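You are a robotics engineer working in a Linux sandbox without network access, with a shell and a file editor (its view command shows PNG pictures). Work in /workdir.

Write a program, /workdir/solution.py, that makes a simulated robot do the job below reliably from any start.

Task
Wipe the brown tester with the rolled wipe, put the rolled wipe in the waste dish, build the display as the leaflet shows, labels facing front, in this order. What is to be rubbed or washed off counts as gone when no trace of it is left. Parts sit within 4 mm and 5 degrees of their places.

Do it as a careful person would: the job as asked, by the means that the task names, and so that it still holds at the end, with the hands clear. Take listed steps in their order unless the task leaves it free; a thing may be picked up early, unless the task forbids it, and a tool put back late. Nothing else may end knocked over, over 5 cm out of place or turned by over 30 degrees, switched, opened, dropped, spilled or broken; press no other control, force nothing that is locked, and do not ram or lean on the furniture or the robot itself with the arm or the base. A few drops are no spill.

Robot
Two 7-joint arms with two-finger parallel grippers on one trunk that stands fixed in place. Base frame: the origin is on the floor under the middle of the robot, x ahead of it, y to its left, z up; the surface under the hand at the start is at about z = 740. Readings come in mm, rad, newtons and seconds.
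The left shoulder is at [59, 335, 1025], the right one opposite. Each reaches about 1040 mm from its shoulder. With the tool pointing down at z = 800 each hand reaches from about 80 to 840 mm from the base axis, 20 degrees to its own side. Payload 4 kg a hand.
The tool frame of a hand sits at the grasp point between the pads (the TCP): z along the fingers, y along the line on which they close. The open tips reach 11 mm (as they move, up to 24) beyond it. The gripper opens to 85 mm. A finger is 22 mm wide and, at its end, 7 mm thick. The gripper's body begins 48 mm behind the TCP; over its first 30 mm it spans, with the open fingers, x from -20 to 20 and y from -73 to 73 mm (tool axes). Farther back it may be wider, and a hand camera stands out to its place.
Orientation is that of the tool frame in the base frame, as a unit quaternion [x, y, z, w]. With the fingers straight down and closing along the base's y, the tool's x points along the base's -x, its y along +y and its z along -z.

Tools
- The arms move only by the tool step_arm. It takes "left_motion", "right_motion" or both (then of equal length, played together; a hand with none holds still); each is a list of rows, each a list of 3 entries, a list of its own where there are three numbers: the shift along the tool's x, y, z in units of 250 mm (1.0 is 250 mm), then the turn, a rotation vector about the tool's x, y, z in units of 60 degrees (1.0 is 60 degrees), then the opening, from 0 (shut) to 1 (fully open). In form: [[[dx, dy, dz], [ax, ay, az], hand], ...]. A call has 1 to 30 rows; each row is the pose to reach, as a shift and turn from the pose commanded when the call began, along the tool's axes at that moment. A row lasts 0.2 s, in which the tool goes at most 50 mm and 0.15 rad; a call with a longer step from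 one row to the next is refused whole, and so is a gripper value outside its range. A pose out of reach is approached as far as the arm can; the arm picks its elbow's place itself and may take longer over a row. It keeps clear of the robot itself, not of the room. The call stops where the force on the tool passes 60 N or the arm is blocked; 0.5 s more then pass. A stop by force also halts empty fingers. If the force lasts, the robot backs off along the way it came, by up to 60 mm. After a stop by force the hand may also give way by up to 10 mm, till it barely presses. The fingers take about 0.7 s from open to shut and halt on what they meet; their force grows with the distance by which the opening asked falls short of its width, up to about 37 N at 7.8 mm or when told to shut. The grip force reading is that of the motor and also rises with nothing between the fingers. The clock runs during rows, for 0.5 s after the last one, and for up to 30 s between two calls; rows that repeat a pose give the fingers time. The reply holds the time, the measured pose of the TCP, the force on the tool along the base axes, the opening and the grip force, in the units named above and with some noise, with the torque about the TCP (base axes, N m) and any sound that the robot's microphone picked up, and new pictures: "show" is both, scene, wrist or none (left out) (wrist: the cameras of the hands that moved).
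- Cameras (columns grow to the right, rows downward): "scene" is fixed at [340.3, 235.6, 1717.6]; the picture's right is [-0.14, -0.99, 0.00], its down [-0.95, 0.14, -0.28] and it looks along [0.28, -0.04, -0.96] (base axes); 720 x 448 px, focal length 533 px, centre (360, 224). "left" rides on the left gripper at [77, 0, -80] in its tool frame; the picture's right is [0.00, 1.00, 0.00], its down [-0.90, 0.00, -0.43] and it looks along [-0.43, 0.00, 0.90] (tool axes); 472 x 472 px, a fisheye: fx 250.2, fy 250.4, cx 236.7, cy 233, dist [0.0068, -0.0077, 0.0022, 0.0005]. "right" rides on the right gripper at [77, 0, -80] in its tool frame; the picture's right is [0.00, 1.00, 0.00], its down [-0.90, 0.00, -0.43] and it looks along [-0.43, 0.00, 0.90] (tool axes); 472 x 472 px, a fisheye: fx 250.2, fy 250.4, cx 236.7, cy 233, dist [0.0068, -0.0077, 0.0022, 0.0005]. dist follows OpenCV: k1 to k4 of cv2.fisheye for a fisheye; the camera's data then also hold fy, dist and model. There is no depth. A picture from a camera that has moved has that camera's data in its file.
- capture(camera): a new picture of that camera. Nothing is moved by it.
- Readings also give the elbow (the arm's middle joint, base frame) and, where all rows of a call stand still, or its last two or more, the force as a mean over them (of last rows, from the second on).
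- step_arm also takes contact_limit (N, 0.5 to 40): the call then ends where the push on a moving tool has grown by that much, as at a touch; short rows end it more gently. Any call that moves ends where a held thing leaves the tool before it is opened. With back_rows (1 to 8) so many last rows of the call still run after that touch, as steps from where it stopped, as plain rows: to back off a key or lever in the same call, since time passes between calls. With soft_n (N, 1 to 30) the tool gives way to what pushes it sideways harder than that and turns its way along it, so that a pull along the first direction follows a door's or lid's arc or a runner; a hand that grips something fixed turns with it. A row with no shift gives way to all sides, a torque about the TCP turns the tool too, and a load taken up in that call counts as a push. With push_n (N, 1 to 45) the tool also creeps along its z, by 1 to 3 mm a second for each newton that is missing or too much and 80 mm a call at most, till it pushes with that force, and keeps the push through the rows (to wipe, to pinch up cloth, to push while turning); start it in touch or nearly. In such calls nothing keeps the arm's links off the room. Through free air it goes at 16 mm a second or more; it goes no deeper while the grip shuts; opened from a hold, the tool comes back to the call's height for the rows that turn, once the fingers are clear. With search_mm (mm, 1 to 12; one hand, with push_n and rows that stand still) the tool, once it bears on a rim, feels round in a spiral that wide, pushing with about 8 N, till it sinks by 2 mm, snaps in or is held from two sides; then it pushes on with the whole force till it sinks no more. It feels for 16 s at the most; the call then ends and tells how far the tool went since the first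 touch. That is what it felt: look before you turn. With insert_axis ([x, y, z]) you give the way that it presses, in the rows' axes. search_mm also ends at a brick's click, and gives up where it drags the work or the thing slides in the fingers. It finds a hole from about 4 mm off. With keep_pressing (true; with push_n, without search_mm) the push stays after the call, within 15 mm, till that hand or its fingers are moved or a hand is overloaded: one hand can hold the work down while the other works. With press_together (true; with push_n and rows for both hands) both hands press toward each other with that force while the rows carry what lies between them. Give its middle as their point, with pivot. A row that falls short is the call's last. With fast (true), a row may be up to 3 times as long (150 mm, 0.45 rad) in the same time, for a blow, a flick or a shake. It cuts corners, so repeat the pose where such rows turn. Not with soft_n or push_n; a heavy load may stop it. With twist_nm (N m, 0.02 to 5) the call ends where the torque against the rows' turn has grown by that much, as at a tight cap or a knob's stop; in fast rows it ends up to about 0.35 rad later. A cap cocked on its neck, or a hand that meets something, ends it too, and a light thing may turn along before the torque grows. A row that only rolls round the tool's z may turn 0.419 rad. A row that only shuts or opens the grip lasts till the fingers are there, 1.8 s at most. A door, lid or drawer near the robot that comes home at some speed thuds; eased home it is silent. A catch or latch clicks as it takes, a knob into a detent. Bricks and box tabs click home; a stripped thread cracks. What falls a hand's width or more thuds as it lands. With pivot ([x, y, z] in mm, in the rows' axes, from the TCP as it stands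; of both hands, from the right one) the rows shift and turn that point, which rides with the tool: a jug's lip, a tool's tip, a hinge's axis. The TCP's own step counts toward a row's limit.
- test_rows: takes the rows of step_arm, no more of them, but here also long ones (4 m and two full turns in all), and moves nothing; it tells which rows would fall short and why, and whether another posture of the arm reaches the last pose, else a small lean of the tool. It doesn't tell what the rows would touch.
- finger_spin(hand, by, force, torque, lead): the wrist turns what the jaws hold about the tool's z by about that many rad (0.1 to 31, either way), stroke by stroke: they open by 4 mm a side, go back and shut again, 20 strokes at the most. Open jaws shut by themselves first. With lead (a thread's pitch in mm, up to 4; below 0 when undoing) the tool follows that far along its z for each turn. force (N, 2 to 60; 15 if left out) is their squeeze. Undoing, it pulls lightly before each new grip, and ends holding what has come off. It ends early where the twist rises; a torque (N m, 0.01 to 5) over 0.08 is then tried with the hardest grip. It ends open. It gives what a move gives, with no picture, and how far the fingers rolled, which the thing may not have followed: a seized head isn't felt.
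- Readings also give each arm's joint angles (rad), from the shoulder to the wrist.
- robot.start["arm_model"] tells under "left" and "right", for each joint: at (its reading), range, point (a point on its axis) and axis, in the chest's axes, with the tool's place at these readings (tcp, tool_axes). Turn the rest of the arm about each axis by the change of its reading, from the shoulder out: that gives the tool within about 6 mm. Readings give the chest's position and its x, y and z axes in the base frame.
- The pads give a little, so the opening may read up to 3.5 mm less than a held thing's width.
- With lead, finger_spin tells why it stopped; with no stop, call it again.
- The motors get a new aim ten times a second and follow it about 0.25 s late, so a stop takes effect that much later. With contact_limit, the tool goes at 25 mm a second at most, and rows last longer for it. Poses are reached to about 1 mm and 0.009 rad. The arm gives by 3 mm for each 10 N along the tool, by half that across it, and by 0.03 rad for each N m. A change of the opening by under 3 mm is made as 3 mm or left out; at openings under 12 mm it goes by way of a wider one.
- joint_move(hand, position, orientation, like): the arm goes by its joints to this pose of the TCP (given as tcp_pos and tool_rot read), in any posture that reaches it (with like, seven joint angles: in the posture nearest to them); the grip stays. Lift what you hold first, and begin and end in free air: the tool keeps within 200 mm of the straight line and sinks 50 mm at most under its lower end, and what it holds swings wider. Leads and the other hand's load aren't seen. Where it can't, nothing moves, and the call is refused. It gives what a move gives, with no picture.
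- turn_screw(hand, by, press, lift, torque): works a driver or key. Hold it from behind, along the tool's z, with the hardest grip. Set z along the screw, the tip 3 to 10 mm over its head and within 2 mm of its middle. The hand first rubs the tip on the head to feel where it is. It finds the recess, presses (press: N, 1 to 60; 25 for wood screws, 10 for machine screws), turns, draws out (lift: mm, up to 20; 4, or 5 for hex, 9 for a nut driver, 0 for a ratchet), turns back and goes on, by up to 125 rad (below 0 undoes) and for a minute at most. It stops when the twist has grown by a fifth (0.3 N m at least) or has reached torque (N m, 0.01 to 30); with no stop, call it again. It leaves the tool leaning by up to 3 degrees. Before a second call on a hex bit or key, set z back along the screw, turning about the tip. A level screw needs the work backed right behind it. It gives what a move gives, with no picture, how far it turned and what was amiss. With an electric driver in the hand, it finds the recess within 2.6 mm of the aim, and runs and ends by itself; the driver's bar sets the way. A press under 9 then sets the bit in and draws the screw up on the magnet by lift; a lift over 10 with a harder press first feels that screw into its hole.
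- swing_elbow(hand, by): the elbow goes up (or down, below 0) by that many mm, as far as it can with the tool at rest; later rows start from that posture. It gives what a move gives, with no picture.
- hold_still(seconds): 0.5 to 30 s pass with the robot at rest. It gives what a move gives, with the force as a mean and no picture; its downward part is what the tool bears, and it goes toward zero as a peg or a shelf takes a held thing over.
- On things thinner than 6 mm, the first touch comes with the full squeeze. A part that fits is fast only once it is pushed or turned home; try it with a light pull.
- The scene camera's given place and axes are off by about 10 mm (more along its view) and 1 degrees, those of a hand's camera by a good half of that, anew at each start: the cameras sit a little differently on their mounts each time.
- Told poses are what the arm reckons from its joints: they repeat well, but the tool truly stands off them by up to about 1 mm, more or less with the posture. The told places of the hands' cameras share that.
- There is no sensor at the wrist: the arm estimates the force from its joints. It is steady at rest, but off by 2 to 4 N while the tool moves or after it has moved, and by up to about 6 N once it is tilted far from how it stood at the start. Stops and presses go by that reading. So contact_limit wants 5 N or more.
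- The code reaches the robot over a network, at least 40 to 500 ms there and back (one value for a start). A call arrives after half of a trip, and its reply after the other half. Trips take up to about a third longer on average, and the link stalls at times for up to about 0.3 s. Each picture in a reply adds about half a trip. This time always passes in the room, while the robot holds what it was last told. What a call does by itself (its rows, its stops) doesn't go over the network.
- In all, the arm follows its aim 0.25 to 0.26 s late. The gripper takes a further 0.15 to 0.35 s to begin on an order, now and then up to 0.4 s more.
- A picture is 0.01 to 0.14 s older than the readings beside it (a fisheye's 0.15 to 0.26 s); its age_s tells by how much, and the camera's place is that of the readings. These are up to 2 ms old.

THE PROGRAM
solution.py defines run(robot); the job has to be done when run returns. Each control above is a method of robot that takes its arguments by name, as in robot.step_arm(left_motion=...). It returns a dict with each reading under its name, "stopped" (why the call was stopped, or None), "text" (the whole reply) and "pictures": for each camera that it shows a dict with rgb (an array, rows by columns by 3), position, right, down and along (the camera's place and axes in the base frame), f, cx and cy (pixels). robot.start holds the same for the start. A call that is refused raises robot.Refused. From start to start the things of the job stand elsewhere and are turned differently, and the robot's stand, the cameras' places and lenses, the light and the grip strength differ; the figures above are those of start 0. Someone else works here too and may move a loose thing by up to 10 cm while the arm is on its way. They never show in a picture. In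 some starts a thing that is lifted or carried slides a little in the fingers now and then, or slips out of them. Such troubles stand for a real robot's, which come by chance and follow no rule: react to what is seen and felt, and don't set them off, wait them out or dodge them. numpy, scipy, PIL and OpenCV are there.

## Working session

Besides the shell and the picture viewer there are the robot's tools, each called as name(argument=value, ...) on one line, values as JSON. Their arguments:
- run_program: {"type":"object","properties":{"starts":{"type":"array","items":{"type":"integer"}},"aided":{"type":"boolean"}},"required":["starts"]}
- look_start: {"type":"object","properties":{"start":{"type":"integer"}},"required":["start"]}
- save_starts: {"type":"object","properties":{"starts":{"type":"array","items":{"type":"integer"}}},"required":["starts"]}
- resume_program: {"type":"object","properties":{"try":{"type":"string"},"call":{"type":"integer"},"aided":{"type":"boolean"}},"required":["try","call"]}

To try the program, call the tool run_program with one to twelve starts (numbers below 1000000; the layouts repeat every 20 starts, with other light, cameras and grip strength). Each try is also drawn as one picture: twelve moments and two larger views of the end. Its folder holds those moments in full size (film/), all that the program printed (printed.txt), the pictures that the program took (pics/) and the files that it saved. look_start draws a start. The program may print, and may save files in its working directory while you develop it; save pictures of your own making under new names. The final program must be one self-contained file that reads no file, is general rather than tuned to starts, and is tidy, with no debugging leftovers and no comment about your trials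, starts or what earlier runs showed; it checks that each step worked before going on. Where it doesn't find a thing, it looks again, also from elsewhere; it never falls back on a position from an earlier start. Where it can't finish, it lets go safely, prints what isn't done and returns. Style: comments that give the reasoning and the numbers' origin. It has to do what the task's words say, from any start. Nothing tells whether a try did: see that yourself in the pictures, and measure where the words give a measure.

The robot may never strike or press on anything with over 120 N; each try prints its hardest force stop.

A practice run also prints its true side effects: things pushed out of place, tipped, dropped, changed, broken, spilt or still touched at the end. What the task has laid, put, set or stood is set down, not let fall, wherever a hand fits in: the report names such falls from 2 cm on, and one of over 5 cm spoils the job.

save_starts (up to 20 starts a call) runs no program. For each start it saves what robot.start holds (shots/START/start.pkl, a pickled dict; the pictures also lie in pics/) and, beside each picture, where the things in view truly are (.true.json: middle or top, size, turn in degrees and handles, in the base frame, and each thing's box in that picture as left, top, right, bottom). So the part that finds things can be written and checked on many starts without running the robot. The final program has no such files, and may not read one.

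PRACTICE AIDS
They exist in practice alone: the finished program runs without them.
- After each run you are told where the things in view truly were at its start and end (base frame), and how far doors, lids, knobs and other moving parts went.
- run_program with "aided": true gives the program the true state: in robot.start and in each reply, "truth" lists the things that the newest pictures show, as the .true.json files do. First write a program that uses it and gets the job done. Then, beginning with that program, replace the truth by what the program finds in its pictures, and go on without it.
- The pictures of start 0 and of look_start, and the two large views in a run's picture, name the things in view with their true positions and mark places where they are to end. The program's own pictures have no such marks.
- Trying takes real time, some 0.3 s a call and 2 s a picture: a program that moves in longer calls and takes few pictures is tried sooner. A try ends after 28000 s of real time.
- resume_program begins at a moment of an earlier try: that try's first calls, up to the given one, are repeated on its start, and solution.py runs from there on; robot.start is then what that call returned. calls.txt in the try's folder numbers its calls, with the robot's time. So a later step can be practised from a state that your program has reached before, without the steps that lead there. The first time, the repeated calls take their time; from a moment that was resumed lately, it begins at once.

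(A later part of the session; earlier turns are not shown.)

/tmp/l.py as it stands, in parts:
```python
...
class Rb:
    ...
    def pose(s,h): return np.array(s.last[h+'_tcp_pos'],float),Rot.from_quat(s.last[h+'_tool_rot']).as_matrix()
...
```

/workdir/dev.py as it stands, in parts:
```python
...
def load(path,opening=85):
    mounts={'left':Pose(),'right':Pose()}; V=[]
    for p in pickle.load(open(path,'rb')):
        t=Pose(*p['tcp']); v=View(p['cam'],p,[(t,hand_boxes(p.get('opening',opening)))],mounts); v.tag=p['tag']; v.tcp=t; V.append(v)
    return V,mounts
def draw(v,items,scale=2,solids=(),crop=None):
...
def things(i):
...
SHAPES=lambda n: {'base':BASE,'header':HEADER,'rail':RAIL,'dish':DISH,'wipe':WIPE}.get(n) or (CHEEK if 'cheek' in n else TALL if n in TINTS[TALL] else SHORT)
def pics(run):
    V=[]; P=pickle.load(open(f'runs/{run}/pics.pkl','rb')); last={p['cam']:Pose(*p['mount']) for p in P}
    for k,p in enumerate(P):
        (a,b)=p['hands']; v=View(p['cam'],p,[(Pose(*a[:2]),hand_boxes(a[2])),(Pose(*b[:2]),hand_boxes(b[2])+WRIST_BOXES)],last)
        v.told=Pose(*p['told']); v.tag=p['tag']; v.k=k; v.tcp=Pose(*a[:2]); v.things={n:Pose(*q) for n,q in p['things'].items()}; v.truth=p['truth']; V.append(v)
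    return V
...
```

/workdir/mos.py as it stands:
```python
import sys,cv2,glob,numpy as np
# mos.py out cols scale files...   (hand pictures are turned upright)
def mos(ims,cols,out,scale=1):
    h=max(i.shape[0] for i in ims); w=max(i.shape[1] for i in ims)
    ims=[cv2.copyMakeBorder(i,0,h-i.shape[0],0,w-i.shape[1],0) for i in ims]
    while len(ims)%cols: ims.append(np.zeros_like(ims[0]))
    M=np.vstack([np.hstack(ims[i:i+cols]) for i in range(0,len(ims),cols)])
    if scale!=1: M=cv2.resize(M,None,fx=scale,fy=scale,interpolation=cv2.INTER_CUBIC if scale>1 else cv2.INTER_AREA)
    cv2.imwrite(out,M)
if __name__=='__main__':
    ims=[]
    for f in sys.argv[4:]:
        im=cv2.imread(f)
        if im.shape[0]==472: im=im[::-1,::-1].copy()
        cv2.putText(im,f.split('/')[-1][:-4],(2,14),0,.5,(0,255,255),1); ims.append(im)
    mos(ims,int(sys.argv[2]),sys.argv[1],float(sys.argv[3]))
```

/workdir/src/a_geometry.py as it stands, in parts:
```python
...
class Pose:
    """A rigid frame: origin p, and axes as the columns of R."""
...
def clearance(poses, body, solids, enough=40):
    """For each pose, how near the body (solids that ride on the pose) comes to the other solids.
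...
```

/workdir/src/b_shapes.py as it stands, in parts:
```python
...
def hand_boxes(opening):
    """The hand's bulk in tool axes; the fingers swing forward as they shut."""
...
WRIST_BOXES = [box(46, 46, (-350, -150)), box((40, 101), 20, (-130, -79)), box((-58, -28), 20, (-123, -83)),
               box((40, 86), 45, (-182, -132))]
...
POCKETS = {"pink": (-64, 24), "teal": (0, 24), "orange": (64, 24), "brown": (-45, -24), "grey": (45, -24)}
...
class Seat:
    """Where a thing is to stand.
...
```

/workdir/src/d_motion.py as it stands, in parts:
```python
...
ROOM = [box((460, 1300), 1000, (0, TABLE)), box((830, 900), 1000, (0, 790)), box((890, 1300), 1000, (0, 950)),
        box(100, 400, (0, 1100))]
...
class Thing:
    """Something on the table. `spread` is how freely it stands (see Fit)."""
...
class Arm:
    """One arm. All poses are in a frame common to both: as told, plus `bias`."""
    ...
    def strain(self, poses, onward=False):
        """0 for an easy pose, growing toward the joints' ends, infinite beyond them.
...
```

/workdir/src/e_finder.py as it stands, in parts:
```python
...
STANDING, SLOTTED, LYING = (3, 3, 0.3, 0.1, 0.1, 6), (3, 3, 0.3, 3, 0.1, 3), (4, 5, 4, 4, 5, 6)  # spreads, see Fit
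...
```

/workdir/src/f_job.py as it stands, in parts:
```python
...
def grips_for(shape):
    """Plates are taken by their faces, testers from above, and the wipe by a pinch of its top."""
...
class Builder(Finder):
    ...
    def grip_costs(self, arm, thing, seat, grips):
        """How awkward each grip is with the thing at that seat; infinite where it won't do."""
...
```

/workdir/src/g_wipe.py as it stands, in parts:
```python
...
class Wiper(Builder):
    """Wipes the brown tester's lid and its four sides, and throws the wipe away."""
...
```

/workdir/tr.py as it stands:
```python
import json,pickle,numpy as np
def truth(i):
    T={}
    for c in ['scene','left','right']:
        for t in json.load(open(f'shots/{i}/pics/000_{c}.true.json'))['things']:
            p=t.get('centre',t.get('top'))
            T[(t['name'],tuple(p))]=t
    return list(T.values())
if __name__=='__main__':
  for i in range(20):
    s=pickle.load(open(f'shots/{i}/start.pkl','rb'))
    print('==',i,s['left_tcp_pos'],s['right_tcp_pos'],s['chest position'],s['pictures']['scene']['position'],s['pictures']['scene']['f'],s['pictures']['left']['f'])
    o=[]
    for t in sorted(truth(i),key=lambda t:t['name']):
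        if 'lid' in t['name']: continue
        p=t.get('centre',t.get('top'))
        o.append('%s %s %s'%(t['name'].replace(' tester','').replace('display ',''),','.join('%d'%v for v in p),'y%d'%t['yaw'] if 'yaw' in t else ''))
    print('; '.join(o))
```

```bash
cd /workdir; cat src/g_wipe.py src/h_run.py src/z_debug.py; for f in src/y_*.txt; do echo "## $f"; cat $f; done; cat dry.py dev.py
```

```text
# ---------------------------------------------------------------------------
# Wiping. The right hand holds the brown tester, the left one the wipe.
# ---------------------------------------------------------------------------

# The tool in the axes of the spot that it rubs (z into the surface). It leans by 30 degrees,
# so that the corner of the fingertips, which the wipe covers, follows the tester's curves.
RUBBING = Pose(-turn(Y, 30) @ FINGERTIP, turn(Y, 30))
LID_GRIPS = [side_grip(SHORT, yaw, 78) for yaw in (90, 270)]  # nearly level, so the camera is clear of the left hand
CAP_GRIPS = [Grip(104 * Z, yaw, 0, 53.5, 20) for yaw in (90, 270)]  # high up, to leave the sides free
SPINS = (-90, 0, 90, 180)  # narrow and wide sides in turn, within the last joint's range


def blueness(colours):
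    return np.median(np.log(colours[..., 2] / colours[..., 0]))


class Station:
    """A place on the strip of table to wipe at. The left hand works from the side of `bearing`."""

    def __init__(self, y, bearing):
        self.upright = standing(STRIP_X - 3, y, TABLE, bearing - 90)
        self.seats = [Seat(self.upright * standing(0, 0, 0, yaw)) for yaw in (0, 180)]
        # Leaning by 50 degrees toward the right hand, the tester offers its side to the left one.
        self.lean = self.upright.R @ turn(X, 50) @ turn(Z, -12)
        self.inward = self.lean @ turn(X, 90)
        self.waiting = self.on_lid(self.upright, -70) + 170 * Y
        self.watching = Pose(self.upright.p + 13 * Z, self.inward) * Pose((-100, 55, -90))

    @staticmethod
    def on_lid(tester, depth, across=0):
        """The left tool, leaning toward its own side, with its fingertips `depth` under the lid's top."""
        return Pose(tester.at((across, 0, SHORT.height - depth)), turn(Z, -90) @ DOWN) * RUBBING

    def holder(self, spin, hold):
        """The right tool, spun about its axis, such that the edge of the tester's foot rests on the table.

        Pressed on, the tester would swing between the fingers; the table stops that.
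        """
        R = self.lean @ turn(Z, spin + 90) @ DOWN
        foot = self.upright.p - (SHORT.skin @ (R @ hold.R)[2]).min() * Z
        return Pose(foot - R @ hold.p, R)

    def on_side(self, tester, z, depth):
        """The left tool, with its fingertips `depth` under the tester's skin at height z."""
        inward = self.inward[:, 2]
        radius = (SHORT.surface(max(z, 4), np.arange(0, 360, 5)) @ (inward @ tester.R)).max()
        return Pose(tester.at((0, 0, z)) + (depth - radius) * inward, self.inward) * RUBBING


class Wiper(Builder):
    """Wipes the brown tester's lid and its four sides, and throws the wipe away."""

    station = None

    def station_cost(self, station):
        """Both arms work most easily near y = 120; what counts more is room for the hands and the tester."""
        hold = CAP_GRIPS[0].pose.inverse()
        holders = [station.holder(spin, hold) for spin in range(0, 360, 45)]
        rubbers = [station.on_side(holders[0] * hold, z, 0) for z in (0, 95)]
        solids = self.solids(skip=[self.things["brown"], self.left.load])
        gaps = [clearance(poses, body, solids) for poses, body in (
            ([station.upright * LID_GRIPS[0].pose, *holders], [(Pose(), hand_boxes(70) + WRIST_BOXES)]),
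            ([station.waiting, station.watching, *rubbers], [(Pose(), hand_boxes(4) + WRIST_BOXES)]),
            ([station.upright], [(Pose(), SHORT.boxes)]))]
        return abs(station.upright.p[1] - 120) / 50 + (np.maximum(1 - np.concatenate(gaps) / 25, 0) ** 2).sum() * 4

    def stand_at_station(self):
        """Brings the brown tester to a station unless it stands at one."""
        brown = self.things["brown"]
        if self.station and brown not in (self.left.load, self.right.load):
            if any((np.abs(seat.pose.offset(brown.pose)) < (6, 6, 3, 0.1, 0.1, 0.15)).all() for seat in self.station.seats):
                return
        middle = self.things["base"].pose.p[1]
        self.station = min((Station(middle + shift, bearing) for shift in range(-100, 101, 20) for bearing in (52, 45, 59)),
                           key=self.station_cost)
        if not brown.has_fallen and brown not in (self.left.load, self.right.load):
            self.settle_label(brown)
        self.carry(brown, self.station.seats)

    def take_wipe(self):
        wipe, grips = self.things["wipe"], grips_for(WIPE)
        if not self.left.load:
            costs = self.grip_costs(self.left, wipe, Seat(wipe.pose), grips)
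            if np.isinf(costs.min()):
                raise Trouble("the left hand can't get at the wipe")
            self.pick(self.left, wipe, grips[costs.argmin()], 60)
            self.left.hold = grips[0].pose.inverse()  # it is limp, and hangs alike from every pinch

    def hover(self, grips):
        """Brings the right hand over the tester, for that grip which has the camera toward the left hand."""
        brown = self.things["brown"]
        grip = max(grips, key=lambda grip: (brown.pose * grip.pose).R[:, 0] @ self.station.upright.R[:, 1])
        tool, self.right.opening = brown.pose * grip.pose + 60 * Z, grip.opening
        self.lean_into(self.right, tool, tool.p)
        return grip

    def hold_tester(self, grips):
        """With the wipe in the left hand, the right one takes hold of the tester at its station."""
        self.stand_at_station()
        self.take_wipe()
        self.travel(self.left, self.station.waiting)
        self.grasp(self.right, self.things["brown"], self.hover(grips))

    def touch(self, tool_at):
        """The depth at which the wipe bears on the tester; `tool_at` gives the left tool for a depth."""
        for _ in range(2):
            self.move(self.left, tool_at(-10), 15)
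            touched = self.move(self.left, tool_at(12), 2, contact_limit=7)
            depth = (self.left.pose.at(FINGERTIP) - tool_at(0).at(FINGERTIP)) @ (tool_at(1).p - tool_at(0).p)
            if touched and depth > -6:
                return depth
        raise Trouble("the wipe doesn't meet the tester where it should")

    def rub_lid(self, press):
        """Strokes across the lid, `press` mm deeper than the first touch."""
        left, brown = self.left, self.things["brown"]
        self.hold_tester(LID_GRIPS)
        above = Station.on_lid(brown.pose, -50)
        self.move(left, above)
        depth = self.touch(lambda depth: Station.on_lid(brown.pose, depth)) + press
        # The arm lags by a row, so each end of a stroke is given twice.
        strokes = [Station.on_lid(brown.pose, depth, across) for across in (20, 20, -20, -20) * 6 + (0,)]
        self.play({left: strokes + chain([strokes[-1], above, self.station.waiting])})
        self.release(self.right)

    def lid_is_clean(self):
        """Dust is matt. The highlights of a clean lid are 15 % brighter than the rest, those of a dusty one 7 %."""
        brown = self.things["brown"]
        self.hover(CAP_GRIPS)
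        view = self.snap(self.right)
        if not self.refit(brown, [view]):
            raise Moved(brown)
        points = level_grid(20, 11, SHORT.height - 1)
        points = points[np.linalg.norm(points[..., :2] / (20, 11), axis=-1) < 1]
        brightness = view.colours(view.project(brown.pose.at(points))).mean(-1)
        return np.percentile(brightness, 98) > 1.11 * np.median(brightness)

    def wipe_lid(self):
        for press in (0.5, 1.5):
            self.rub_lid(press)
            if self.lid_is_clean():
                return
        self.doubts.append("dust may be left on the brown tester's lid")

    def watch(self, spin):
        """The colours of the side that is up, by height (mm) and angle.

        The picture of a narrow side also tells how the tester sits in the fingers.
        """
        view = self.snap(self.left)
        pose = self.gauge(self.right, [view])
        if spin % 180:
            self.right.hold = self.right.pose.inverse() * pose
        middle = 90 * round(azimuth(pose.local(view.camera.p)) / 90)
        points = SHORT.surface(np.arange(100)[:, None], middle + np.arange(-30, 31, 3))
        return view.colours(view.project(pose.at(points))) + 1

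    def side_is_clean(self, spin, white):
        """Dust turns the brown grey. In blueness, clean skin is 0.58 or more under the label's white, dusty 0.46."""
        colours = self.watch(spin)
        label = 4 + np.diff(np.median(colours[4:19, :, 1], 1)).argmax()  # the height at which the label begins
        bands = ((8, 22), (30, 48), (56, 72), (82, 88)) if spin % 180 else ((label - 3, label - 1), (81, 87))
        return all(blueness(colours[low:high]) < white - 0.54 for low, high in bands)

    def rub_side(self, spin, press):
        """Strokes along one side, `press` mm deeper than the first touch."""
        left, right, station = self.left, self.right, self.station
        if spin % 180 == 0:  # between the table and the wipe the tester swings back into line with the fingers
            right.hold = right.hold.turned(turn(Y, np.degrees(np.arcsin(right.hold.R[0, 2]))), PINCH)
        holder = station.holder(spin, right.hold)
        tester = holder * right.hold
        self.play({right: straight(right.aim, holder, 8), left: straight(left.aim, station.on_side(tester, 30, -35))})
        depth = self.touch(lambda depth: station.on_side(tester, 30, depth)) + press
        top = 86 if spin % 180 else 95  # the right hand's fingers cover the narrow sides from z = 96 on
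        self.play({left: [station.on_side(tester, z, depth) for z in (0, 0, 32, 64, top, top, 64, 32) * 6]})
        if spin % 180:
            # Under the fingers there is no room for a stroke, so the tester is rolled under the wipe.
            holders = [holder * Pose(R=turn(Z, angle)) + 2 * Z for angle in (0, 0) + (15, 30, 10, -10, -30, -15, 0) * 5]
            rubbers = [station.on_side(pose * right.hold, top, depth) for pose in holders]
            self.play({right: holders, left: [station.on_side(tester, 64, depth), *rubbers[1:]]})
        self.play({left: chain([left.aim, station.on_side(tester, 60, -35), station.watching])})
        self.lift(right, 20)

    def roll_to(self, spin, now):
        """Rolls the lifted tester from one spin to another; a row that only rolls may turn by 24 degrees."""
        angles = np.linspace(0, now - spin, abs(now - spin) // 22 + 2)
        self.play({self.right: [self.right.aim * Pose(R=turn(Z, angle)) for angle in angles[1:]]})

    def wipe_sides(self):
        left, right = self.arms
        self.hold_tester(CAP_GRIPS)
        self.lift(right, 30)
        tool = self.station.holder(0, right.hold) + 25 * Z
        self.lean_into(right, tool, (tool * right.hold).p)
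        self.travel(left, self.station.watching)
        white = blueness(self.watch(0)[20:32])  # the label's plain lower part
        for before, spin in zip((0, *SPINS), SPINS):
            self.roll_to(spin, before)
            if spin % 180:
                self.watch(spin)
            for press in (1.5, 2.5, 3.5):
                self.rub_side(spin, press)
                if self.side_is_clean(spin, white):
                    break
            else:
                self.doubts.append("dust may be left on a side of the brown tester")
        self.roll_to(0, SPINS[-1])
        self.move(right, self.station.holder(0, right.hold))

    def dish_is_filled(self, bearing):
        """The wipe's creases show: the log brightness changes by 0.028 a mm or more, on the bare floor by 0.015."""
        dish = self.things["dish"]
        view = self.look(self.left, dish, dish.pose.at(DISH.edges[0]), bearing, 70, 230)
        brightness = np.log(view.colours(view.project(dish.pose.at(level_grid(60, 20, 8)))).mean(-1) + 10)
        return np.hypot(*np.gradient(cv2.GaussianBlur(brightness, (0, 0), 1.5))).mean() > 0.021

    def discard_wipe(self):
        left, dish, wipe = self.left, self.things["dish"], self.things["wipe"]
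        self.take_wipe()
        if not self.refit(dish, [self.look(left, dish, dish.pose.at(DISH.edges[0]), 180, 65, 300)]):
            raise Moved(dish)
        seat, grips = Seat(dish.pose + 5 * Z, hover=(0, 0, 80)), grips_for(WIPE)
        tool = seat.pose * grips[self.grip_costs(left, dish, seat, grips).argmin()].pose
        self.travel(left, tool + 80 * Z)
        self.move(left, tool, 20)
        self.release(left, 18)  # opened any wider, the fingers would wedge in the dish
        with contextlib.suppress(NoWay):
            if self.dish_is_filled(180) or self.dish_is_filled(120):
                return
        if self.relocate(wipe, self.look_around(left, wipe, dish.pose.p), 200, [wipe]):
            raise Trouble("the wipe fell beside the dish")
        self.doubts.append("the wipe was not seen in the dish")

    def put_aside(self):
        """The clean tester waits on the tray, with its label to the front."""
        brown, front = self.things["brown"], self.things["base"].pose.yaw
        if self.right.load:
            self.park(self.left)
            self.lift(self.right, 25)
            self.carry(brown, [min(self.stops(brown), key=lambda stop: abs(wrap(stop.pose.yaw - front)) / 60
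                                   + 2 * (stop.pose.p[2] == TABLE)
                                   + self.grip_costs(self.right, brown, stop, [self.right.grip])[0])])


def run(robot):
    job = Wiper(robot)
    steps = [("find the things", job.survey), ("wipe the brown tester's lid", job.wipe_lid),
             ("wipe the brown tester's sides", job.wipe_sides), ("put the wipe in the waste dish", job.discard_wipe),
             ("set the brown tester aside", job.put_aside),
             *((f"set the {name} in the display", job.install, name) for name in SEATS),
             ("check the display", job.review)]
    for done, (_, *step) in enumerate(steps):
        try:
            job.insist(*step)
        except Trouble as trouble:
            print(f"Stopped: {trouble}. Not done: {'; '.join(words for words, *_ in steps[done:])}.")
            break
    job.let_go()
    for doubt in job.doubts:
        print(f"Not confirmed: {doubt}.")


# ---- development only ----
import pickle, sys, traceback
_LOG, _PICS, _S = open("log.txt", "w"), [], {"t": 0, "n": 0, "truth": {}, "job": None, "snd": set()}
np.set_printoptions(precision=1, suppress=True, linewidth=200)
def _log(*a): print("%6.1f #%d" % (_S["t"], _S["n"]), *a, file=_LOG, flush=True)
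def _stack(): return [f.name for f in traceback.extract_stack()[:-2] if "solution" in f.filename and not f.name.startswith("_") and f.name != "run"]
def _pp(p): return "(%.1f %.1f %.1f y%.1f t%.1f)" % (*p.p, p.yaw, p.tilt)
def _d(a, b): return a.offset(b) * np.array([1, 1, 1, 57.3, 57.3, 57.3])
_call0 = Mover.call
def _call(self, control, **k):
    _S["job"] = self; _S["n"] += 1
    try: r = _call0(self, control, **k)
    except Dropped as e:
        _log("DROPPED", e.thing.name, "/".join(_stack()[-4:]), [a.pose.p for a in self.arms]); raise
    except self.robot.Refused as e:
        _S["n"] -= 1; _log("REFUSED", control, e); raise
< truncated lines 281-308 >
... [v.k for v in views], "sup %.2f n %d" % (self.support, self.count), _pp(self.pose), "d", _d(guess, self.pose))
Fit.__init__ = _fit
def _sup(s, a, v, r):
    f = Fit.__new__(Fit); _fit0(f, a.load.shape, r, v, (.1,) * 6, s.solids(skip=[a.load]), (1,)); return f.support
def _trace(cls, name, show):
    f = getattr(cls, name)
    def _g(self, *a, **k):
        try: r = f(self, *a, **k)
        except Exception as e:
            _log("EXC in", name, type(e).__name__, e); raise
        s = show(self, r, *a, **k)
        if s: _log(name.upper(), s)
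        return r
    setattr(cls, name, _g)
_trace(Finder, "survey", lambda s, r: "bias %s " % s.right.bias + " ".join(n + _pp(t.pose) for n, t in s.things.items()))
_trace(Finder, "seek", lambda s, r, *a, **k: " ".join(_pp(t.pose) for t in r) or "nothing")
_trace(Finder, "find_again", lambda s, r, t: t.name + _pp(t.pose))
_trace(Finder, "read_label", lambda s, r, t, v: "%s %.2f yaw %.0f" % (t.name, t.facing, t.pose.yaw))
_trace(Builder, "plan", lambda s, r, t, g, *a, **k: "%s %s tilt %.0f width %.0f -> %s" % (t.name, r[0].name, 180 - r[1].pose.tilt, r[1].width, _pp(r[2].pose)))
_trace(Builder, "gauge", lambda s, r, a, v: _PICS[v[0].k].update(fit=(r.p, r.R)) or "%s pic %d sup %.2f slide %s" % (a.load.name, v[0].k, _sup(s, a, v, r), _d(a.grip.pose, r.inverse() * a.pose)))
_trace(Builder, "is_seated", lambda s, r, t, *_: "INSPECT %s %s off %s" % (t.name, r, _d(s.things["base"].pose * SEATS[t.name].pose, t.pose)))
_trace(Builder, "install", lambda s, r, n, *a: n + " done")
_trace(Wiper, "touch", lambda s, r, *a: "depth %.1f" % r)
for _n in ("lid_is_clean", "side_is_clean", "dish_is_filled"): _trace(Wiper, _n, lambda s, r, *a: "CHECK %s" % r)
_trace(Finder, "relocate", lambda s, r, t, v, reach, *a: "%s %s %s %s" % (t.name, reach, r, _pp(t.pose)))
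_trace(Wiper, "stand_at_station", lambda s, r: _pp(s.station.upright))
for _n in ("wipe_lid", "wipe_sides", "discard_wipe", "put_aside", "review", "recover"): _trace(Wiper, _n, lambda *a, **k: "done")
_run0 = run
def run(robot):
    try: _run0(robot)
    except Exception:
        traceback.print_exc(file=_LOG); print(traceback.format_exc()[-90:])
    finally:
        _log("END"); pickle.dump(_PICS, open("pics.pkl", "wb"))
## src/y_drop.txt

_travel0, _DROPS = Mover.travel, {}
def _travel(self, arm, goal):
    if not _DROPS:
        g = np.random.default_rng(int(abs(self.robot.start["left_tcp_pos"][1]) * 10))
        _DROPS.update({n: g.uniform(.1, .75) for n in g.permutation(list(POCKETS))[:3]}, done=0)
    if arm.load and _DROPS.get(arm.load.name) and "place" in _stack() and arm.joints[5] > 0:
        rows = self.route(arm, goal) + [goal]; k = int(len(rows) * _DROPS.pop(arm.load.name)) + 1
        m = arm.motion([arm.aim.offset(r) for r in rows[:k + 2][:30]])
        for r in list(m.values())[0][k - 1:]: r[2] = (arm.grip.width + 5) / 85
        _log("INJECT", arm.load.name, rows[k].p); load, arm.load = arm.load, None
        self.call("step_arm", **m); arm.aim = arm.pose; arm.load = load
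        self.set_opening(arm, 0)
    _travel0(self, arm, goal)
Mover.travel = _travel
## src/y_fake.txt
def _fake_take(self):
    a = self.left
    if not a.load:
        wipe, grips = self.things["wipe"], grips_for(WIPE); g = grips[self.grip_costs(a, wipe, Seat(wipe.pose), grips).argmin()]
        self.park(self.right); a.opening = g.opening; self.travel(a, a.within_reach(wipe.pose * g.pose + 60 * Z)); self.refit(wipe, [self.snap(a)])
        self.move(a, wipe.pose * g.pose, 20); self.refit(wipe, [self.snap(a)]); self.lift(a, 60); self.set_opening(a, 0)
        a.load, a.grip, a.hold = wipe, g, grips[0].pose.inverse(); g.width = -9
Wiper.take_wipe = _fake_take
def _true(f): return lambda *a: f(*a) or True
for _n in ("lid_is_clean", "side_is_clean", "dish_is_filled"): setattr(Wiper, _n, _true(getattr(Wiper, _n)))
## src/y_noasm.txt

Builder.install = lambda s, n: None
Builder.review = lambda s: None
## src/y_nowipe.txt

Wiper.wipe_lid = Wiper.wipe_sides = Wiper.discard_wipe = lambda s: None
# dry run of the planning on true layouts: no pictures, ideal arms
import sys
from dev import *
BYS={0:170,1:170,2:20,3:20,4:20,5:220,6:20,7:20,8:20,9:120,10:120,11:70,12:70,13:170,14:20,15:170,16:120,17:20,18:20,19:20}
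class Fake:
    class Refused(Exception): pass
    def __init__(s,i):
        s.start=pickle.load(open(f'shots/{i}/start.pkl','rb')); s.st=dict(s.start); s.st['text']=''; s.width={'left':0,'right':0}; s.calls=0; s.caps=0; s.high=0; s.back=0; s.cloth=0; s.touch=None
    def put(s,h,p):
        s.st[h+'_tcp_pos']=p.p; s.st[h+'_tool_rot']=Rotation.from_matrix(p.R).as_quat()
        a=getattr(s.job,h); q=a.postures([p])[0]
        if abs(q[4])>2 and q[5]<1.6 and h=='right' and s.job.__class__.__mro__[1].__name__=='Wiper': q[4:]=wrap(q[4]+np.pi,2*np.pi),-q[5],wrap(q[6]+np.pi,2*np.pi); s.jump=True
        if s.st[h+'_joint angles'][5]<.4: s.jump=True
        if abs(q[6]-s.st[h+'_joint angles'][6])>2.5 and s.st['time']>12 and not s.jump: print('  !! q7 wrap',h,p.p)
        if (np.abs(q)>JOINT_LIMITS).any() and not s.jump and s.st['time']>12: print('  !! limit',h,p.p,q)
        if a.stretch(p)>FULL_STRETCH+4: print('  !! reach',h,p.p,a.stretch(p))
        s.st[h+'_joint angles']=q; s.st[h+'_elbow']=a.shoulder+UPPER_ARM*a.links([p])[0][0][:,2]
        if a.load and isinstance(a.load.shape,Oval): f=(p*a.hold).p; s.high=max(s.high,f[2]-TABLE); s.back=max(s.back,560-f[0])
    def step_arm(s,**k):
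        s.calls+=1; s.caps+='show' in k; s.st['stopped']=None; s.jump=False
        for h in('left','right'):
            m=k.get(h+'_motion')
            if not m: continue
            assert len(m)<=30
            p0=Pose(s.st[h+'_tcp_pos'],Rotation.from_quat(s.st[h+'_tool_rot']).as_matrix()); pp=p0
            for r in m:
                p=p0.nudged(np.r_[np.array(r[0])*250,np.array(r[1])*np.pi/3]); d=pp.offset(p); roll=np.abs(d[:5]).max()<1e-4
                if np.linalg.norm(d[:3])>50 or np.linalg.norm(d[3:])>(.419 if roll else .15): print('  !! ROW too long',h,d)
                pp=p; s.put(h,p)
            if 0<k.get('contact_limit',0)<10: s.put(h,pp+8*unit(p0.p-pp.p)); s.st['stopped']='as was asked'
            s.st[h+'_opening']=max(m[-1][2]*85,s.width[h]); n=len(m)
        dt=n*.2+.7+2*('contact_limit' in k); s.st['time']+=dt; s.cloth+=dt*(getattr(s.job.left.load,'name','')=='wipe')
        return dict(s.st)
    def joint_move(s,hand,position,orientation,like):
        s.jump=True; s.st['stopped']=None
        s.put(hand,Pose(position,Rotation.from_quat(orientation).as_matrix())); s.st['time']+=5; return dict(s.st)
    def swing_elbow(s,hand,by): s.st["stopped"]=None; return dict(s.st)
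    def hold_still(s,seconds): s.st['time']+=seconds; s.st['stopped']=None; return dict(s.st)
def setup(i,cls,verbose=True):
    class Dry(cls):
        def refit(s,thing,views,spread=None): return True
        def anchored(s,v): return v
        def read_label(s,thing,views): thing.facing+=1
        def grasp(s,arm,thing,grip):
            s.robot.width[arm.name]=grip.width-.5; super().grasp(arm,thing,grip)
        def release(s,arm,*a): s.robot.width[arm.name]=0; super().release(arm,*a)
        def watch(s,spin): return np.ones((100,21,3))
        def gauge(s,arm,views): return arm.load.pose
        def lid_is_clean(s): super().lid_is_clean.__func__; s.hover(CAP_GRIPS); return True
        def side_is_clean(s,*a): return True
        def dish_is_filled(s,b): s.look(s.left,s.things["dish"],s.things["dish"].pose.at(DISH.edges[0]),b,70,230); return True
        def recover(s,t): print('  RECOVER',t); super().recover(t)
        def side_view(s,a,t):
            try: return super().side_view(a,t)
            except NoWay: s.log.append('(noview)'); raise
        def plan(s,thing,seats):
            a,g,d=super().plan(thing,seats); t=np.degrees(np.arccos(-g.pose.R[2,2]))
            s.log.append('%s:%s%d%s%s'%(thing.name[:3],a.name[0].upper(),round(t),'' if d in seats else '>stop','/%.1f'%(s.grip_costs(a,thing,Seat(thing.pose),[g])+s.grip_costs(a,thing,d,[g]))[0])); return a,g,d
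        def place(s,a,seat):
            super().place(a,seat)
            if s.robot.high: s.log[-1]+='h%d'%s.robot.high; s.robot.high=0
    r=Fake(i); j=Dry(r); r.job=j; j.log=[]; T=things(i)
    H=T['header']; H=standing(*H.p,H.yaw)
    j.things['base']=Thing('base',BASE,standing(625,BYS[i],740,-90),STANDING)
    j.things['header']=Thing('header',HEADER,H*Pose((0,4.2,0),turn(X,3.4)),SLOTTED)
    for n,(sh,x,y) in BOARD.items(): j.things[n]=Thing(n,sh,H*Pose((x,y+3.5,0),turn(Z,CHEEK_YAW if sh is CHEEK else 0)),SLOTTED)
    for n in POCKETS: j.things[n]=Thing(n,SHAPES(n),T[n],STANDING)
    j.things['wipe']=Thing('wipe',WIPE,T['wipe'],STANDING); j.homes=[T[n].p for n in POCKETS]
    j.room=[*ROOM, box((460, 900), 1000, (0, 900))]
    for a in j.arms:
        try: j.park(a)
        except NoWay as e: print('  start',e)
    j.sweep(j.right); j.sweep(j.left); j.room=ROOM
    return r,j
CHEEK_YAW=0
if __name__=='__main__':
  for i in map(int,sys.argv[1:]):
    t=time.time(); r,j=setup(i,Builder)
    try:
        for n in SEATS: j.install(n)
    except Trouble as e: print('  TROUBLE',e)
    print(i,' '.join(j.log),'| t %d calls %d pics %d cpu %d'%(r.st['time'],r.calls,r.caps,time.time()-t),j.doubts or '')
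import sys,pickle,json,glob,time
src=''.join(open(f).read() for f in sorted(glob.glob('/workdir/src/[a-h]_*.py')))
exec(src)
from mos import mos
from geo import gam
np.set_printoptions(precision=2,suppress=True,linewidth=170)
def load(path,opening=85):
    mounts={'left':Pose(),'right':Pose()}; V=[]
    for p in pickle.load(open(path,'rb')):
        t=Pose(*p['tcp']); v=View(p['cam'],p,[(t,hand_boxes(p.get('opening',opening)))],mounts); v.tag=p['tag']; v.tcp=t; V.append(v)
    return V,mounts
def draw(v,items,scale=2,solids=(),crop=None):
    im=cv2.resize(gam(np.ascontiguousarray(v.lens['rgb'][...,::-1])),None,fx=scale,fy=scale,interpolation=cv2.INTER_CUBIC); al=[]
    for sh,pose in items:
        P=pose.at(sh.outline(pose.local(v.camera.p))[0]); ok=v.sees(P,[*solids,(pose,sh.hiders)])
        for u,o in zip(v.project(P),ok):
            if o: cv2.circle(im,tuple(int(a) for a in ((u+.5)*scale-.5)*16),int(16*.8),(255,0,255) ,-1,cv2.LINE_AA,4); al.append(u)
    if crop:
        c=((np.min(al,0)+np.max(al,0))/2*scale).astype(int) if al else np.array([236*scale]*2); im=cv2.copyMakeBorder(im,crop,crop,crop,crop,0)[c[1]:c[1]+2*crop,c[0]:c[0]+2*crop]
    return np.ascontiguousarray(im[::-1,::-1])
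import re
BY={1:120,2:20,3:20,4:20,5:220,6:20,7:20,8:20,9:120,10:120}
def refine_shape(build,P,free,groups,spread,windows=(4,3,2,1.5,1,1,1),verbose=True,reg=.05):
    # groups: list of [pose, views, solids]
    P=dict(P)
    for window in windows:
        sh=build(P); alt=[build({**P,k:P[k]+1e-3}) for k in free]; H=np.eye(len(free))*reg; g=np.zeros(len(free)); sup=[]
        for G in groups:
            f=Fit(sh,G[0],G[1],spread,G[2],windows=(window,window)); pose=f.pose; sup.append(f.support); G[3:]=[pose]
            if spread[0]>5: G[0]=pose
            Js=[];Jp=[];o=[];c=[]
            for v in G[1]:
                eye=pose.local(v.camera.p); pts=sh.outline(eye)[0]; seen=v.sees(pose.at(pts),[*G[2],(pose,sh.hiders)])
                if not seen.any(): continue
                off,cr,sl=measure(sh,pose,v,G[2],window)
                D=[]
                for a in alt:
                    q=a.outline(eye)[0]; D.append((q-pts)[seen]/1e-3 if q.shape==pts.shape else 0*pts[seen])
                D=np.array(D); D[np.abs(D)>20]=0
                Js.append(np.einsum('kni,ni->nk',D,sl[:,:3])); Jp.append(sl); o.append(off); c.append(cr)
            if not o: continue
            Js,Jp,o,c=map(np.concatenate,(Js,Jp,o,c)); w=c/(1+(2*o/window)**2)/window**2
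            A=Jp.T@(Jp*w[:,None])+np.diag(np.r_[spread[:3],np.radians(spread[3:])]**-2.); B=Jp.T@(Js*w[:,None])
            H+=Js.T@(Js*w[:,None])-B.T@np.linalg.solve(A,B); g+=Js.T@(w*o)
        d=np.linalg.solve(H,g)
        for k,x in zip(free,d): P[k]+=float(np.clip(x,-3,3))
        if verbose: print(window,'support %.3f'%np.mean(sup),'step %.2f'%np.abs(d).max())
    print({k:round(P[k],2) for k in free}); print('sd',np.sqrt(np.diag(np.linalg.inv(H))))
    return P
from tr import truth
BY[1]=170
def calibrated(i,run='016'):
    V,M=load(f'runs/{run}_start{i}/pics.pkl'); f=f'v/mount{run}_{i}.pkl'
    import os
    if not os.path.exists(f):
        pickle.dump({h:(lambda m:(m[0].p,m[0].R,m[1].p))(calibrate([v for v in V if v.hand==h],standing(625,BY[i%20],740,-90))) for h in M},open(f,'wb'))
    for h,m in pickle.load(open(f,'rb')).items():
        M[h]=Pose(*m[:2])
        for v in V:
            if v.hand==h: v.told=v.told+(np.array([625,BY[i%20],740])-m[2])
    return V
def things(i):
    o={}
    for t in truth(i):
        if 'centre' not in t or 'lid' in t['name']: continue
        n=t['name'].split()[-1 if 'tester' not in t['name'] and 'header' not in t['name'] else 0]
        if n=='wipe':
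            c=np.array(t['own_corners']); o[n]=standing(*t['centre'][:2],748,azimuth(c[1]+c[2]-c[0]-c[3])); continue
        if n in o: n+='2'
        o[n]=standing(*t['centre'][:2],t['foot_top_z'][0],t['yaw'])
    return o
def rect(v,pose,xr,zr,res=4,plane='xz',at=0):
    a=np.arange(xr[0],xr[1],1/res)[None,:,None]; b=np.arange(zr[1],zr[0],-1/res)[:,None,None]
    P={'xz':a*X+b*Z+at*Y,'xy':a*X+b*Y+at*Z,'yz':a*Y+b*Z+at*X}[plane]
    return gam(cv2.remap(np.ascontiguousarray(v.lens['rgb'][...,::-1]),v.project(pose.at(P)).astype(np.float32),None,cv2.INTER_CUBIC))
from geo import grid
SHAPES=lambda n: {'base':BASE,'header':HEADER,'rail':RAIL,'dish':DISH,'wipe':WIPE}.get(n) or (CHEEK if 'cheek' in n else TALL if n in TINTS[TALL] else SHORT)
def pics(run):
    V=[]; P=pickle.load(open(f'runs/{run}/pics.pkl','rb')); last={p['cam']:Pose(*p['mount']) for p in P}
    for k,p in enumerate(P):
        (a,b)=p['hands']; v=View(p['cam'],p,[(Pose(*a[:2]),hand_boxes(a[2])),(Pose(*b[:2]),hand_boxes(b[2])+WRIST_BOXES)],last)
        v.told=Pose(*p['told']); v.tag=p['tag']; v.k=k; v.tcp=Pose(*a[:2]); v.things={n:Pose(*q) for n,q in p['things'].items()}; v.truth=p['truth']; V.append(v)
    return V
def solids_of(v,skip=()): return [(p,SHAPES(n).boxes) for n,p in v.things.items() if n not in skip]
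def anchor(v):
    b=v.things['base']; f=Fit(BASE,b,[v],(2,2,1,.2,.2,.2),solids_of(v,['base'])); v.told=b*f.pose.inverse()*v.told; return f
def ruler(im,xr,zr,res,step=10):
    im=np.ascontiguousarray(im)
    for x in range(int(np.ceil(xr[0]/step))*step,int(xr[1]),step):
        u=int((x-xr[0])*res); cv2.line(im,(u,0),(u,6),(0,255,255),1); cv2.putText(im,str(x),(u-8,16),0,.33,(0,255,255),1)
        for z in range(int(np.ceil(zr[0]/step))*step,int(zr[1]),step): cv2.circle(im,(u,int((zr[1]-z)*res)),1,(255,0,255),-1)
    for z in range(int(np.ceil(zr[0]/step))*step,int(zr[1]),step): cv2.putText(im,str(z),(0,int((zr[1]-z)*res)+3),0,.33,(0,255,255),1)
    return im
```

```bash
cd /workdir; cat t48.py; sed -n 14,45p src/z_debug.py; cat lg.sh sh.sh; ls runs | tail -12; nproc
```

```text
from dev import *
V=pics('024_start61'); v=V[-1]; j=Wiper.__new__(Wiper); st=pickle.load(open('shots/1/start.pkl','rb')); j.left,j.right=j.arms=Arm('left',st),Arm('right',st); j.room=ROOM
j.things={n:Thing(n,SHAPES(n),p,STANDING) for n,p in v.things.items()}; th=j.things['rail']; G=grips_for(RAIL)[:14]
for seat in (Seat(th.pose),SEATS['rail'].on(j.things['base'].pose)):
    print(j.grip_costs(j.left,th,seat,G)); g=G[0]
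    print({n:clearance([seat.pose*g.pose],[(Pose(),hand_boxes(g.opening)+WRIST_BOXES)],[(t.pose,t.shape.boxes)])[0].round(1) for n,t in j.things.items()})
    try: r = _call0(self, control, **k)
    except Dropped as e:
        _log("DROPPED", e.thing.name, "/".join(_stack()[-4:]), [a.pose.p for a in self.arms]); raise
    except self.robot.Refused as e:
        _S["n"] -= 1; _log("REFUSED", control, e); raise
    _S["t"] = r["time"]
    odd = [l for l in r["text"].split("\n") if not l.startswith(("time", "left_", "right_", "chest", "left joints", "right joints", "picture", "truth")) and l.strip()]
    if "show" not in k:
        hs = [a for a in self.arms if f"{a.name}_motion" in k or k.get("hand") == a.name]
        _log(" ", "/".join(_stack()[-3:-1]), control if control != "step_arm" else "", {q: v for q, v in k.items() if "motion" not in q and control == "step_arm"} or "",
             *["%s%d %s o%.1f F%s q%s" % (a.name[0].upper(), len(k.get(f"{a.name}_motion", [])), a.pose.p, a.gap, a.force, a.joints) for a in hs], " | ".join(o[:260] for o in odd))
    tr = r.get("truth"); tr = tr.get("things", []) if isinstance(tr, dict) else tr or []
    _S["last_truth"] = tr
    for t in tr:
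        if "centre" in t and "lid" not in t["name"] and "board" not in t["name"] and "cheek" not in t["name"]:
            old = _S["truth"].get(t["name"]); _S["truth"][t["name"]] = t
            if old and np.linalg.norm(np.subtract(old["centre"], t["centre"])) > 2.5 or old and abs(wrap(old.get("yaw", 0) - t.get("yaw", 0))) > 4:
                _log("    TRUTH", t["name"], old["centre"], old.get("yaw"), "->", t["centre"], t.get("yaw"), "tilt", t.get("tilt"))
    return r
Mover.call = _call
_snap0 = Finder.snap
def _snap(self, arm):
    v = _snap0(self, arm); st = _stack()
    _PICS.append(dict(v.lens, cam=arm.name, tag="/".join(st), t=_S["t"], n=_S["n"], told=(v.told.p, v.told.R), mount=(self.mounts[arm.name].p, self.mounts[arm.name].R),
                      hands=[(a.pose.p, a.pose.R, float(a.gap)) for a in (arm, self.other(arm))], things={n: (t.pose.p, t.pose.R) for n, t in self.things.items()}, truth=_S["last_truth"]))
    v.k = len(_PICS) - 1; _log("  pic", v.k, arm.name); return v
Finder.snap = _snap
_fit0 = Fit.__init__
def _fit(self, shape, guess, views, *a, **k):
    _fit0(self, shape, guess, views, *a, **k); st = _stack()
    if st[-1] not in ("calibrate", "<listcomp>", "<genexpr>", "seek") and st[-1] != "gauge" and (st[-1] != "confirmed" or self.support > .36):
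        nm = [n for n, v in globals().items() if v is shape]
#!/bin/bash
# lg.sh run [width] [pattern]: the main events of a log
grep -E "${3:-PLAN|INJECT|RELOCATE|CHECK|DROPPED|joint_move|GAUGE|INSPECT|EXC|TRUTH|REFUSED|FIND_AGAIN|stopped|END|reach|click|thud|TOUCH|done}" /workdir/runs/$1/log.txt | grep -v "as was asked" | sed -E "s/\{'contact_limit': ([0-9]+)\}/cl\1/; s/REFIT_FROM_TWO_SIDES //; s/IS_SEATED //; s/ +/ /g; s/^ ?[0-9.]+ //" | cut -c1-${2:-170}
#!/bin/bash
# sh.sh run from to [width]: log lines of calls from..to
awk -v a=$2 -v b=$3 '{n=substr($2,2)+0; if(n>=a&&n<=b)print}' /workdir/runs/$1/log.txt | grep -v "pic [0-9]* [lr]" | grep -v "${5:-XXXX}" | sed -E "s/\{'contact_limit': ([0-9]+)\}/cl\1/; s/ +/ /g; s/stops so far.*stopped/STOP/; s/stopped in row ([0-9]+) .*as much as was asked.*/TOUCH\1/; s/^ ?[0-9.]+ //; s/ tester//; s/refit_from_two_sides/r2/; s/\[ /[/g" | cut -c1-${4:-150}
023_start59
024_start61
024_start62
024_start63
024_start64
024_start65
024_start66
025_start61
025_start62
025_start64
025_start65
025_start66
2
```

```bash
cd /workdir; cat > t51.py <<'E'
from dev import *
def job(run,k=-1):
    V=pics(run); v=V[k]; j=Wiper.__new__(Wiper); st=pickle.load(open('shots/1/start.pkl','rb')); j.left,j.right=j.arms=Arm('left',st),Arm('right',st); j.room=ROOM
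    j.things={n:Thing(n,SHAPES(n),p,STANDING) for n,p in v.things.items()}; j.homes=[V[22].things[n].p for n in POCKETS]; return j,V
if __name__=='__main__':
  for run,name in (('025_start62','pink'),('025_start65','pink'),('025_start64','brown')):
    j,V=job(run); th=j.things[name]; print(run,th.pose.p,th.pose.R[:,2],th.pose.R[:,1],j.things['base'].pose.p)
    G=grips_for(th.shape)[-8:]
    for a in j.arms: print(a.name,j.grip_costs(a,th,Seat(th.pose),G),a.strain([th.pose*g.pose for g in G]))
    for g in G:
        t=th.pose*g.pose
        if t.R[2,2]<0: print(t.R[:,2],{n:c for n,(p,b) in {**{n:(q.pose,q.shape.boxes) for n,q in j.things.items()},'room':(Pose(),ROOM)}.items() if n!=name and (c:=clearance([t],[(Pose(),hand_boxes(g.opening)+WRIST_BOXES)],[(p,b)])[0].round(1))<15})
E
python3 t51.py; for r in 62 65 64; do ./lg.sh 025_start$r 150 "INJECT|RELOCATE|FIND_AGAIN|EXC|PLAN" | tail -7; done
```

```text
025_start62 [ 583.92 -120.3   748.  ] [0. 0. 1.] [ 0.89 -0.46  0.  ] [625.12  19.7  740.  ]
left [inf inf inf inf inf inf inf inf] [0.    inf 0.14  inf  inf 0.    inf 0.08]
right [inf inf inf inf inf inf inf inf] [0.11  inf 0.33  inf  inf 0.    inf 0.  ]
[ 0.63 -0.32 -0.71] {'first cheek': np.float64(-8.7)}
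[-0.63  0.32 -0.71] {'header': np.float64(-15.0), 'first cheek': np.float64(-21.8), 'teal': np.float64(-29.5), 'orange': np.float64(-7.1), 'brown': np.float64(-25.2)}
[ 0.75 -0.39 -0.53] {'first cheek': np.float64(-8.1)}
[-0.75  0.39 -0.53] {'header': np.float64(-15.0), 'first cheek': np.float64(-20.8), 'teal': np.float64(-36.9), 'orange': np.float64(-20.2), 'brown': np.float64(-33.4), 'room': np.float64(9.9)}
[-0.63  0.32 -0.71] {'header': np.float64(-15.0), 'first cheek': np.float64(-21.8), 'teal': np.float64(10.5), 'brown': np.float64(-25.2)}
[ 0.63 -0.32 -0.71] {'first cheek': np.float64(-8.7)}
[-0.75  0.39 -0.53] {'header': np.float64(-15.0), 'first cheek': np.float64(-20.8), 'teal': np.float64(-27.8), 'orange': np.float64(-11.1), 'brown': np.float64(-33.4), 'room': np.float64(9.9)}
[ 0.75 -0.39 -0.53] {'first cheek': np.float64(-8.1)}
025_start65 [591.7 150.5 748. ] [0. 0. 1.] [ 1.   -0.06  0.  ] [625.51 220.16 740.  ]
left [inf inf inf inf inf inf inf inf] [0.07  inf 0.59  inf  inf 0.02  inf 0.3 ]
right [inf inf inf inf inf inf inf inf] [0.    inf 0.01  inf  inf 0.    inf 0.  ]
[ 0.71 -0.04 -0.71] {'first cheek': np.float64(-4.2), 'rail': np.float64(11.1)}
[-0.71  0.04 -0.71] {'header': np.float64(-40.6), 'first cheek': np.float64(-30.6)}
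[ 0.85 -0.05 -0.53] {'first cheek': np.float64(-2.8), 'rail': np.float64(11.5)}
[-0.85  0.05 -0.53] {'header': np.float64(-25.5), 'first cheek': np.float64(-42.7), 'room': np.float64(-2.7)}
[-0.71  0.04 -0.71] {'header': np.float64(-40.6), 'first cheek': np.float64(-30.6)}
[ 0.71 -0.04 -0.71] {'first cheek': np.float64(-4.2), 'rail': np.float64(11.1)}
[-0.85  0.05 -0.53] {'header': np.float64(-25.5), 'first cheek': np.float64(-42.7), 'room': np.float64(-2.7)}
[ 0.85 -0.05 -0.53] {'first cheek': np.float64(-2.8), 'rail': np.float64(11.5)}
025_start64 [ 575.55 -256.68  763.46] [-0.83 -0.55 -0.04] [ 0.03  0.03 -1.  ] [625.89  20.79 740.  ]
left [inf inf inf inf inf inf inf inf] [inf inf inf inf inf inf inf inf]
right [inf inf inf inf inf inf inf inf] [1.04  inf 0.9   inf  inf 1.06  inf 0.9 ]
[ 0.61  0.41 -0.68] {'wipe': np.float64(-13.9), 'room': np.float64(9.9)}
[ 0.47  0.32 -0.83] {'wipe': np.float64(-14.2), 'room': np.float64(11.2)}
[ 0.61  0.41 -0.68] {'wipe': np.float64(-13.9), 'room': np.float64(9.9)}
[ 0.47  0.32 -0.83] {'wipe': np.float64(-14.2), 'room': np.float64(11.2)}
#167 EXC in install Trouble no grip takes the pink to its place
#167 EXC in plan Trouble no grip takes the pink to its place
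#167 EXC in install Trouble no grip takes the pink to its place
#167 EXC in plan Trouble no grip takes the pink to its place
#167 EXC in install Trouble no grip takes the pink to its place
#167 EXC in plan Trouble no grip takes the pink to its place
#167 EXC in install Trouble no grip takes the pink to its place
#168 EXC in install Trouble no grip takes the pink to its place
#168 EXC in plan Trouble no grip takes the pink to its place
#168 EXC in install Trouble no grip takes the pink to its place
#168 EXC in plan Trouble no grip takes the pink to its place
#168 EXC in install Trouble no grip takes the pink to its place
#168 EXC in plan Trouble no grip takes the pink to its place
#168 EXC in install Trouble no grip takes the pink to its place
#283 EXC in install NoWay the right arm has no free way to [ 487. -316. 822.]
#283 PLAN brown right tilt 12 width 55 -> (604.4 -207.1 747.9 y0.0 t0.0)
#283 EXC in install NoWay the right arm has no free way to [ 487. -316. 822.]
#283 PLAN brown right tilt 12 width 55 -> (604.4 -207.1 747.9 y0.0 t0.0)
#283 EXC in install NoWay the right arm has no free way to [ 487. -316. 822.]
#283 PLAN brown right tilt 12 width 55 -> (604.4 -207.1 747.9 y0.0 t0.0)
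#283 EXC in install NoWay the right arm has no free way to [ 487. -316. 822.]
```

```bash
cd /workdir; for r in 62 65; do ./lg.sh 025_start$r 150 "INJECT|RELOCATE|FIND_AGAIN|done" | tail -8; grep -E "confirmed|TALL" runs/025_start$r/log.txt | tail -3 | cut -c1-220; done; ls runs/025_start62 runs/025_start62/film
```

```text
#167 FIND_AGAIN pink(528.1 -136.3 754.7 y0.8 t91.0)
#167 RECOVER done
#167 RECOVER done
#167 RECOVER done
#167 RECOVER done
#167 RECOVER done
#167 RECOVER done
#167 RECOVER done
 362.7 #167   FIT recover/find_again TALL [49, 50, 51] sup 0.24 n 431 (587.0 -117.0 748.0 y-117.1 t0.0) d [-4.4  1.2  0.  -0.   0.   0.2]
 362.7 #167   FIT recover/find_again TALL [49, 50, 51] sup 0.76 n 299 (753.8 -173.2 747.6 y-74.0 t0.0) d [ 0.5  0.9 -0.4 -0.   0.   0.2]
 362.7 #167   FIT relocate/confirmed TALL [49, 50, 51] sup 0.68 n 472 (528.1 -136.3 754.7 y0.8 t91.0) d [ 2.7  3.7  3.4  0.8 -1.5 -0.4]
#168 FIND_AGAIN pink(621.2 61.6 766.1 y-106.4 t92.1)
#168 RECOVER done
#168 RECOVER done
#168 RECOVER done
#168 RECOVER done
#168 RECOVER done
#168 RECOVER done
#168 RECOVER done
 433.5 #168   FIT relocate/confirmed TALL [49, 50, 51] sup 0.59 n 308 (621.2 61.6 766.1 y-106.4 t92.1) d [ -6.1  -3.7   0.9  -2.4   2.  -19.9]
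 433.5 #168   FIT relocate/confirmed SHORT [49, 50, 51] sup 0.64 n 387 (624.2 -1.8 747.7 y-106.5 t0.0) d [-2.4  0.5 -0.3 -0.   0.   6.4]
 433.5 #168   FIT relocate/confirmed SHORT [49, 50, 51] sup 0.42 n 389 (627.1 -5.1 740.3 y-109.2 t0.0) d [-3.6 -3.5  0.3 -0.  -0.   3.7]
runs/025_start62:
calls.txt
film
film.png
log.txt
pics
pics.pkl
printed.txt
solution.py

runs/025_start62/film:
00_0s.png
01_19s.png
02_45s.png
03_68s.png
04_86s.png
05_124s.png
06_149s.png
07_189s.png
08_230s.png
09_273s.png
10_341s.png
11_383s.png
```

```bash
cd /workdir; python3 - <<'E'
from dev import *
ims=[]
for r in('025_start62','025_start65'):
    V=pics(r); ims+=[draw(V[k],[],scale=1) for k in (49,50,51)]
cv2.imwrite('v/a.png',np.vstack([np.hstack(ims[:3]),np.hstack(ims[3:])]))
E
```

```text
(no output)
```

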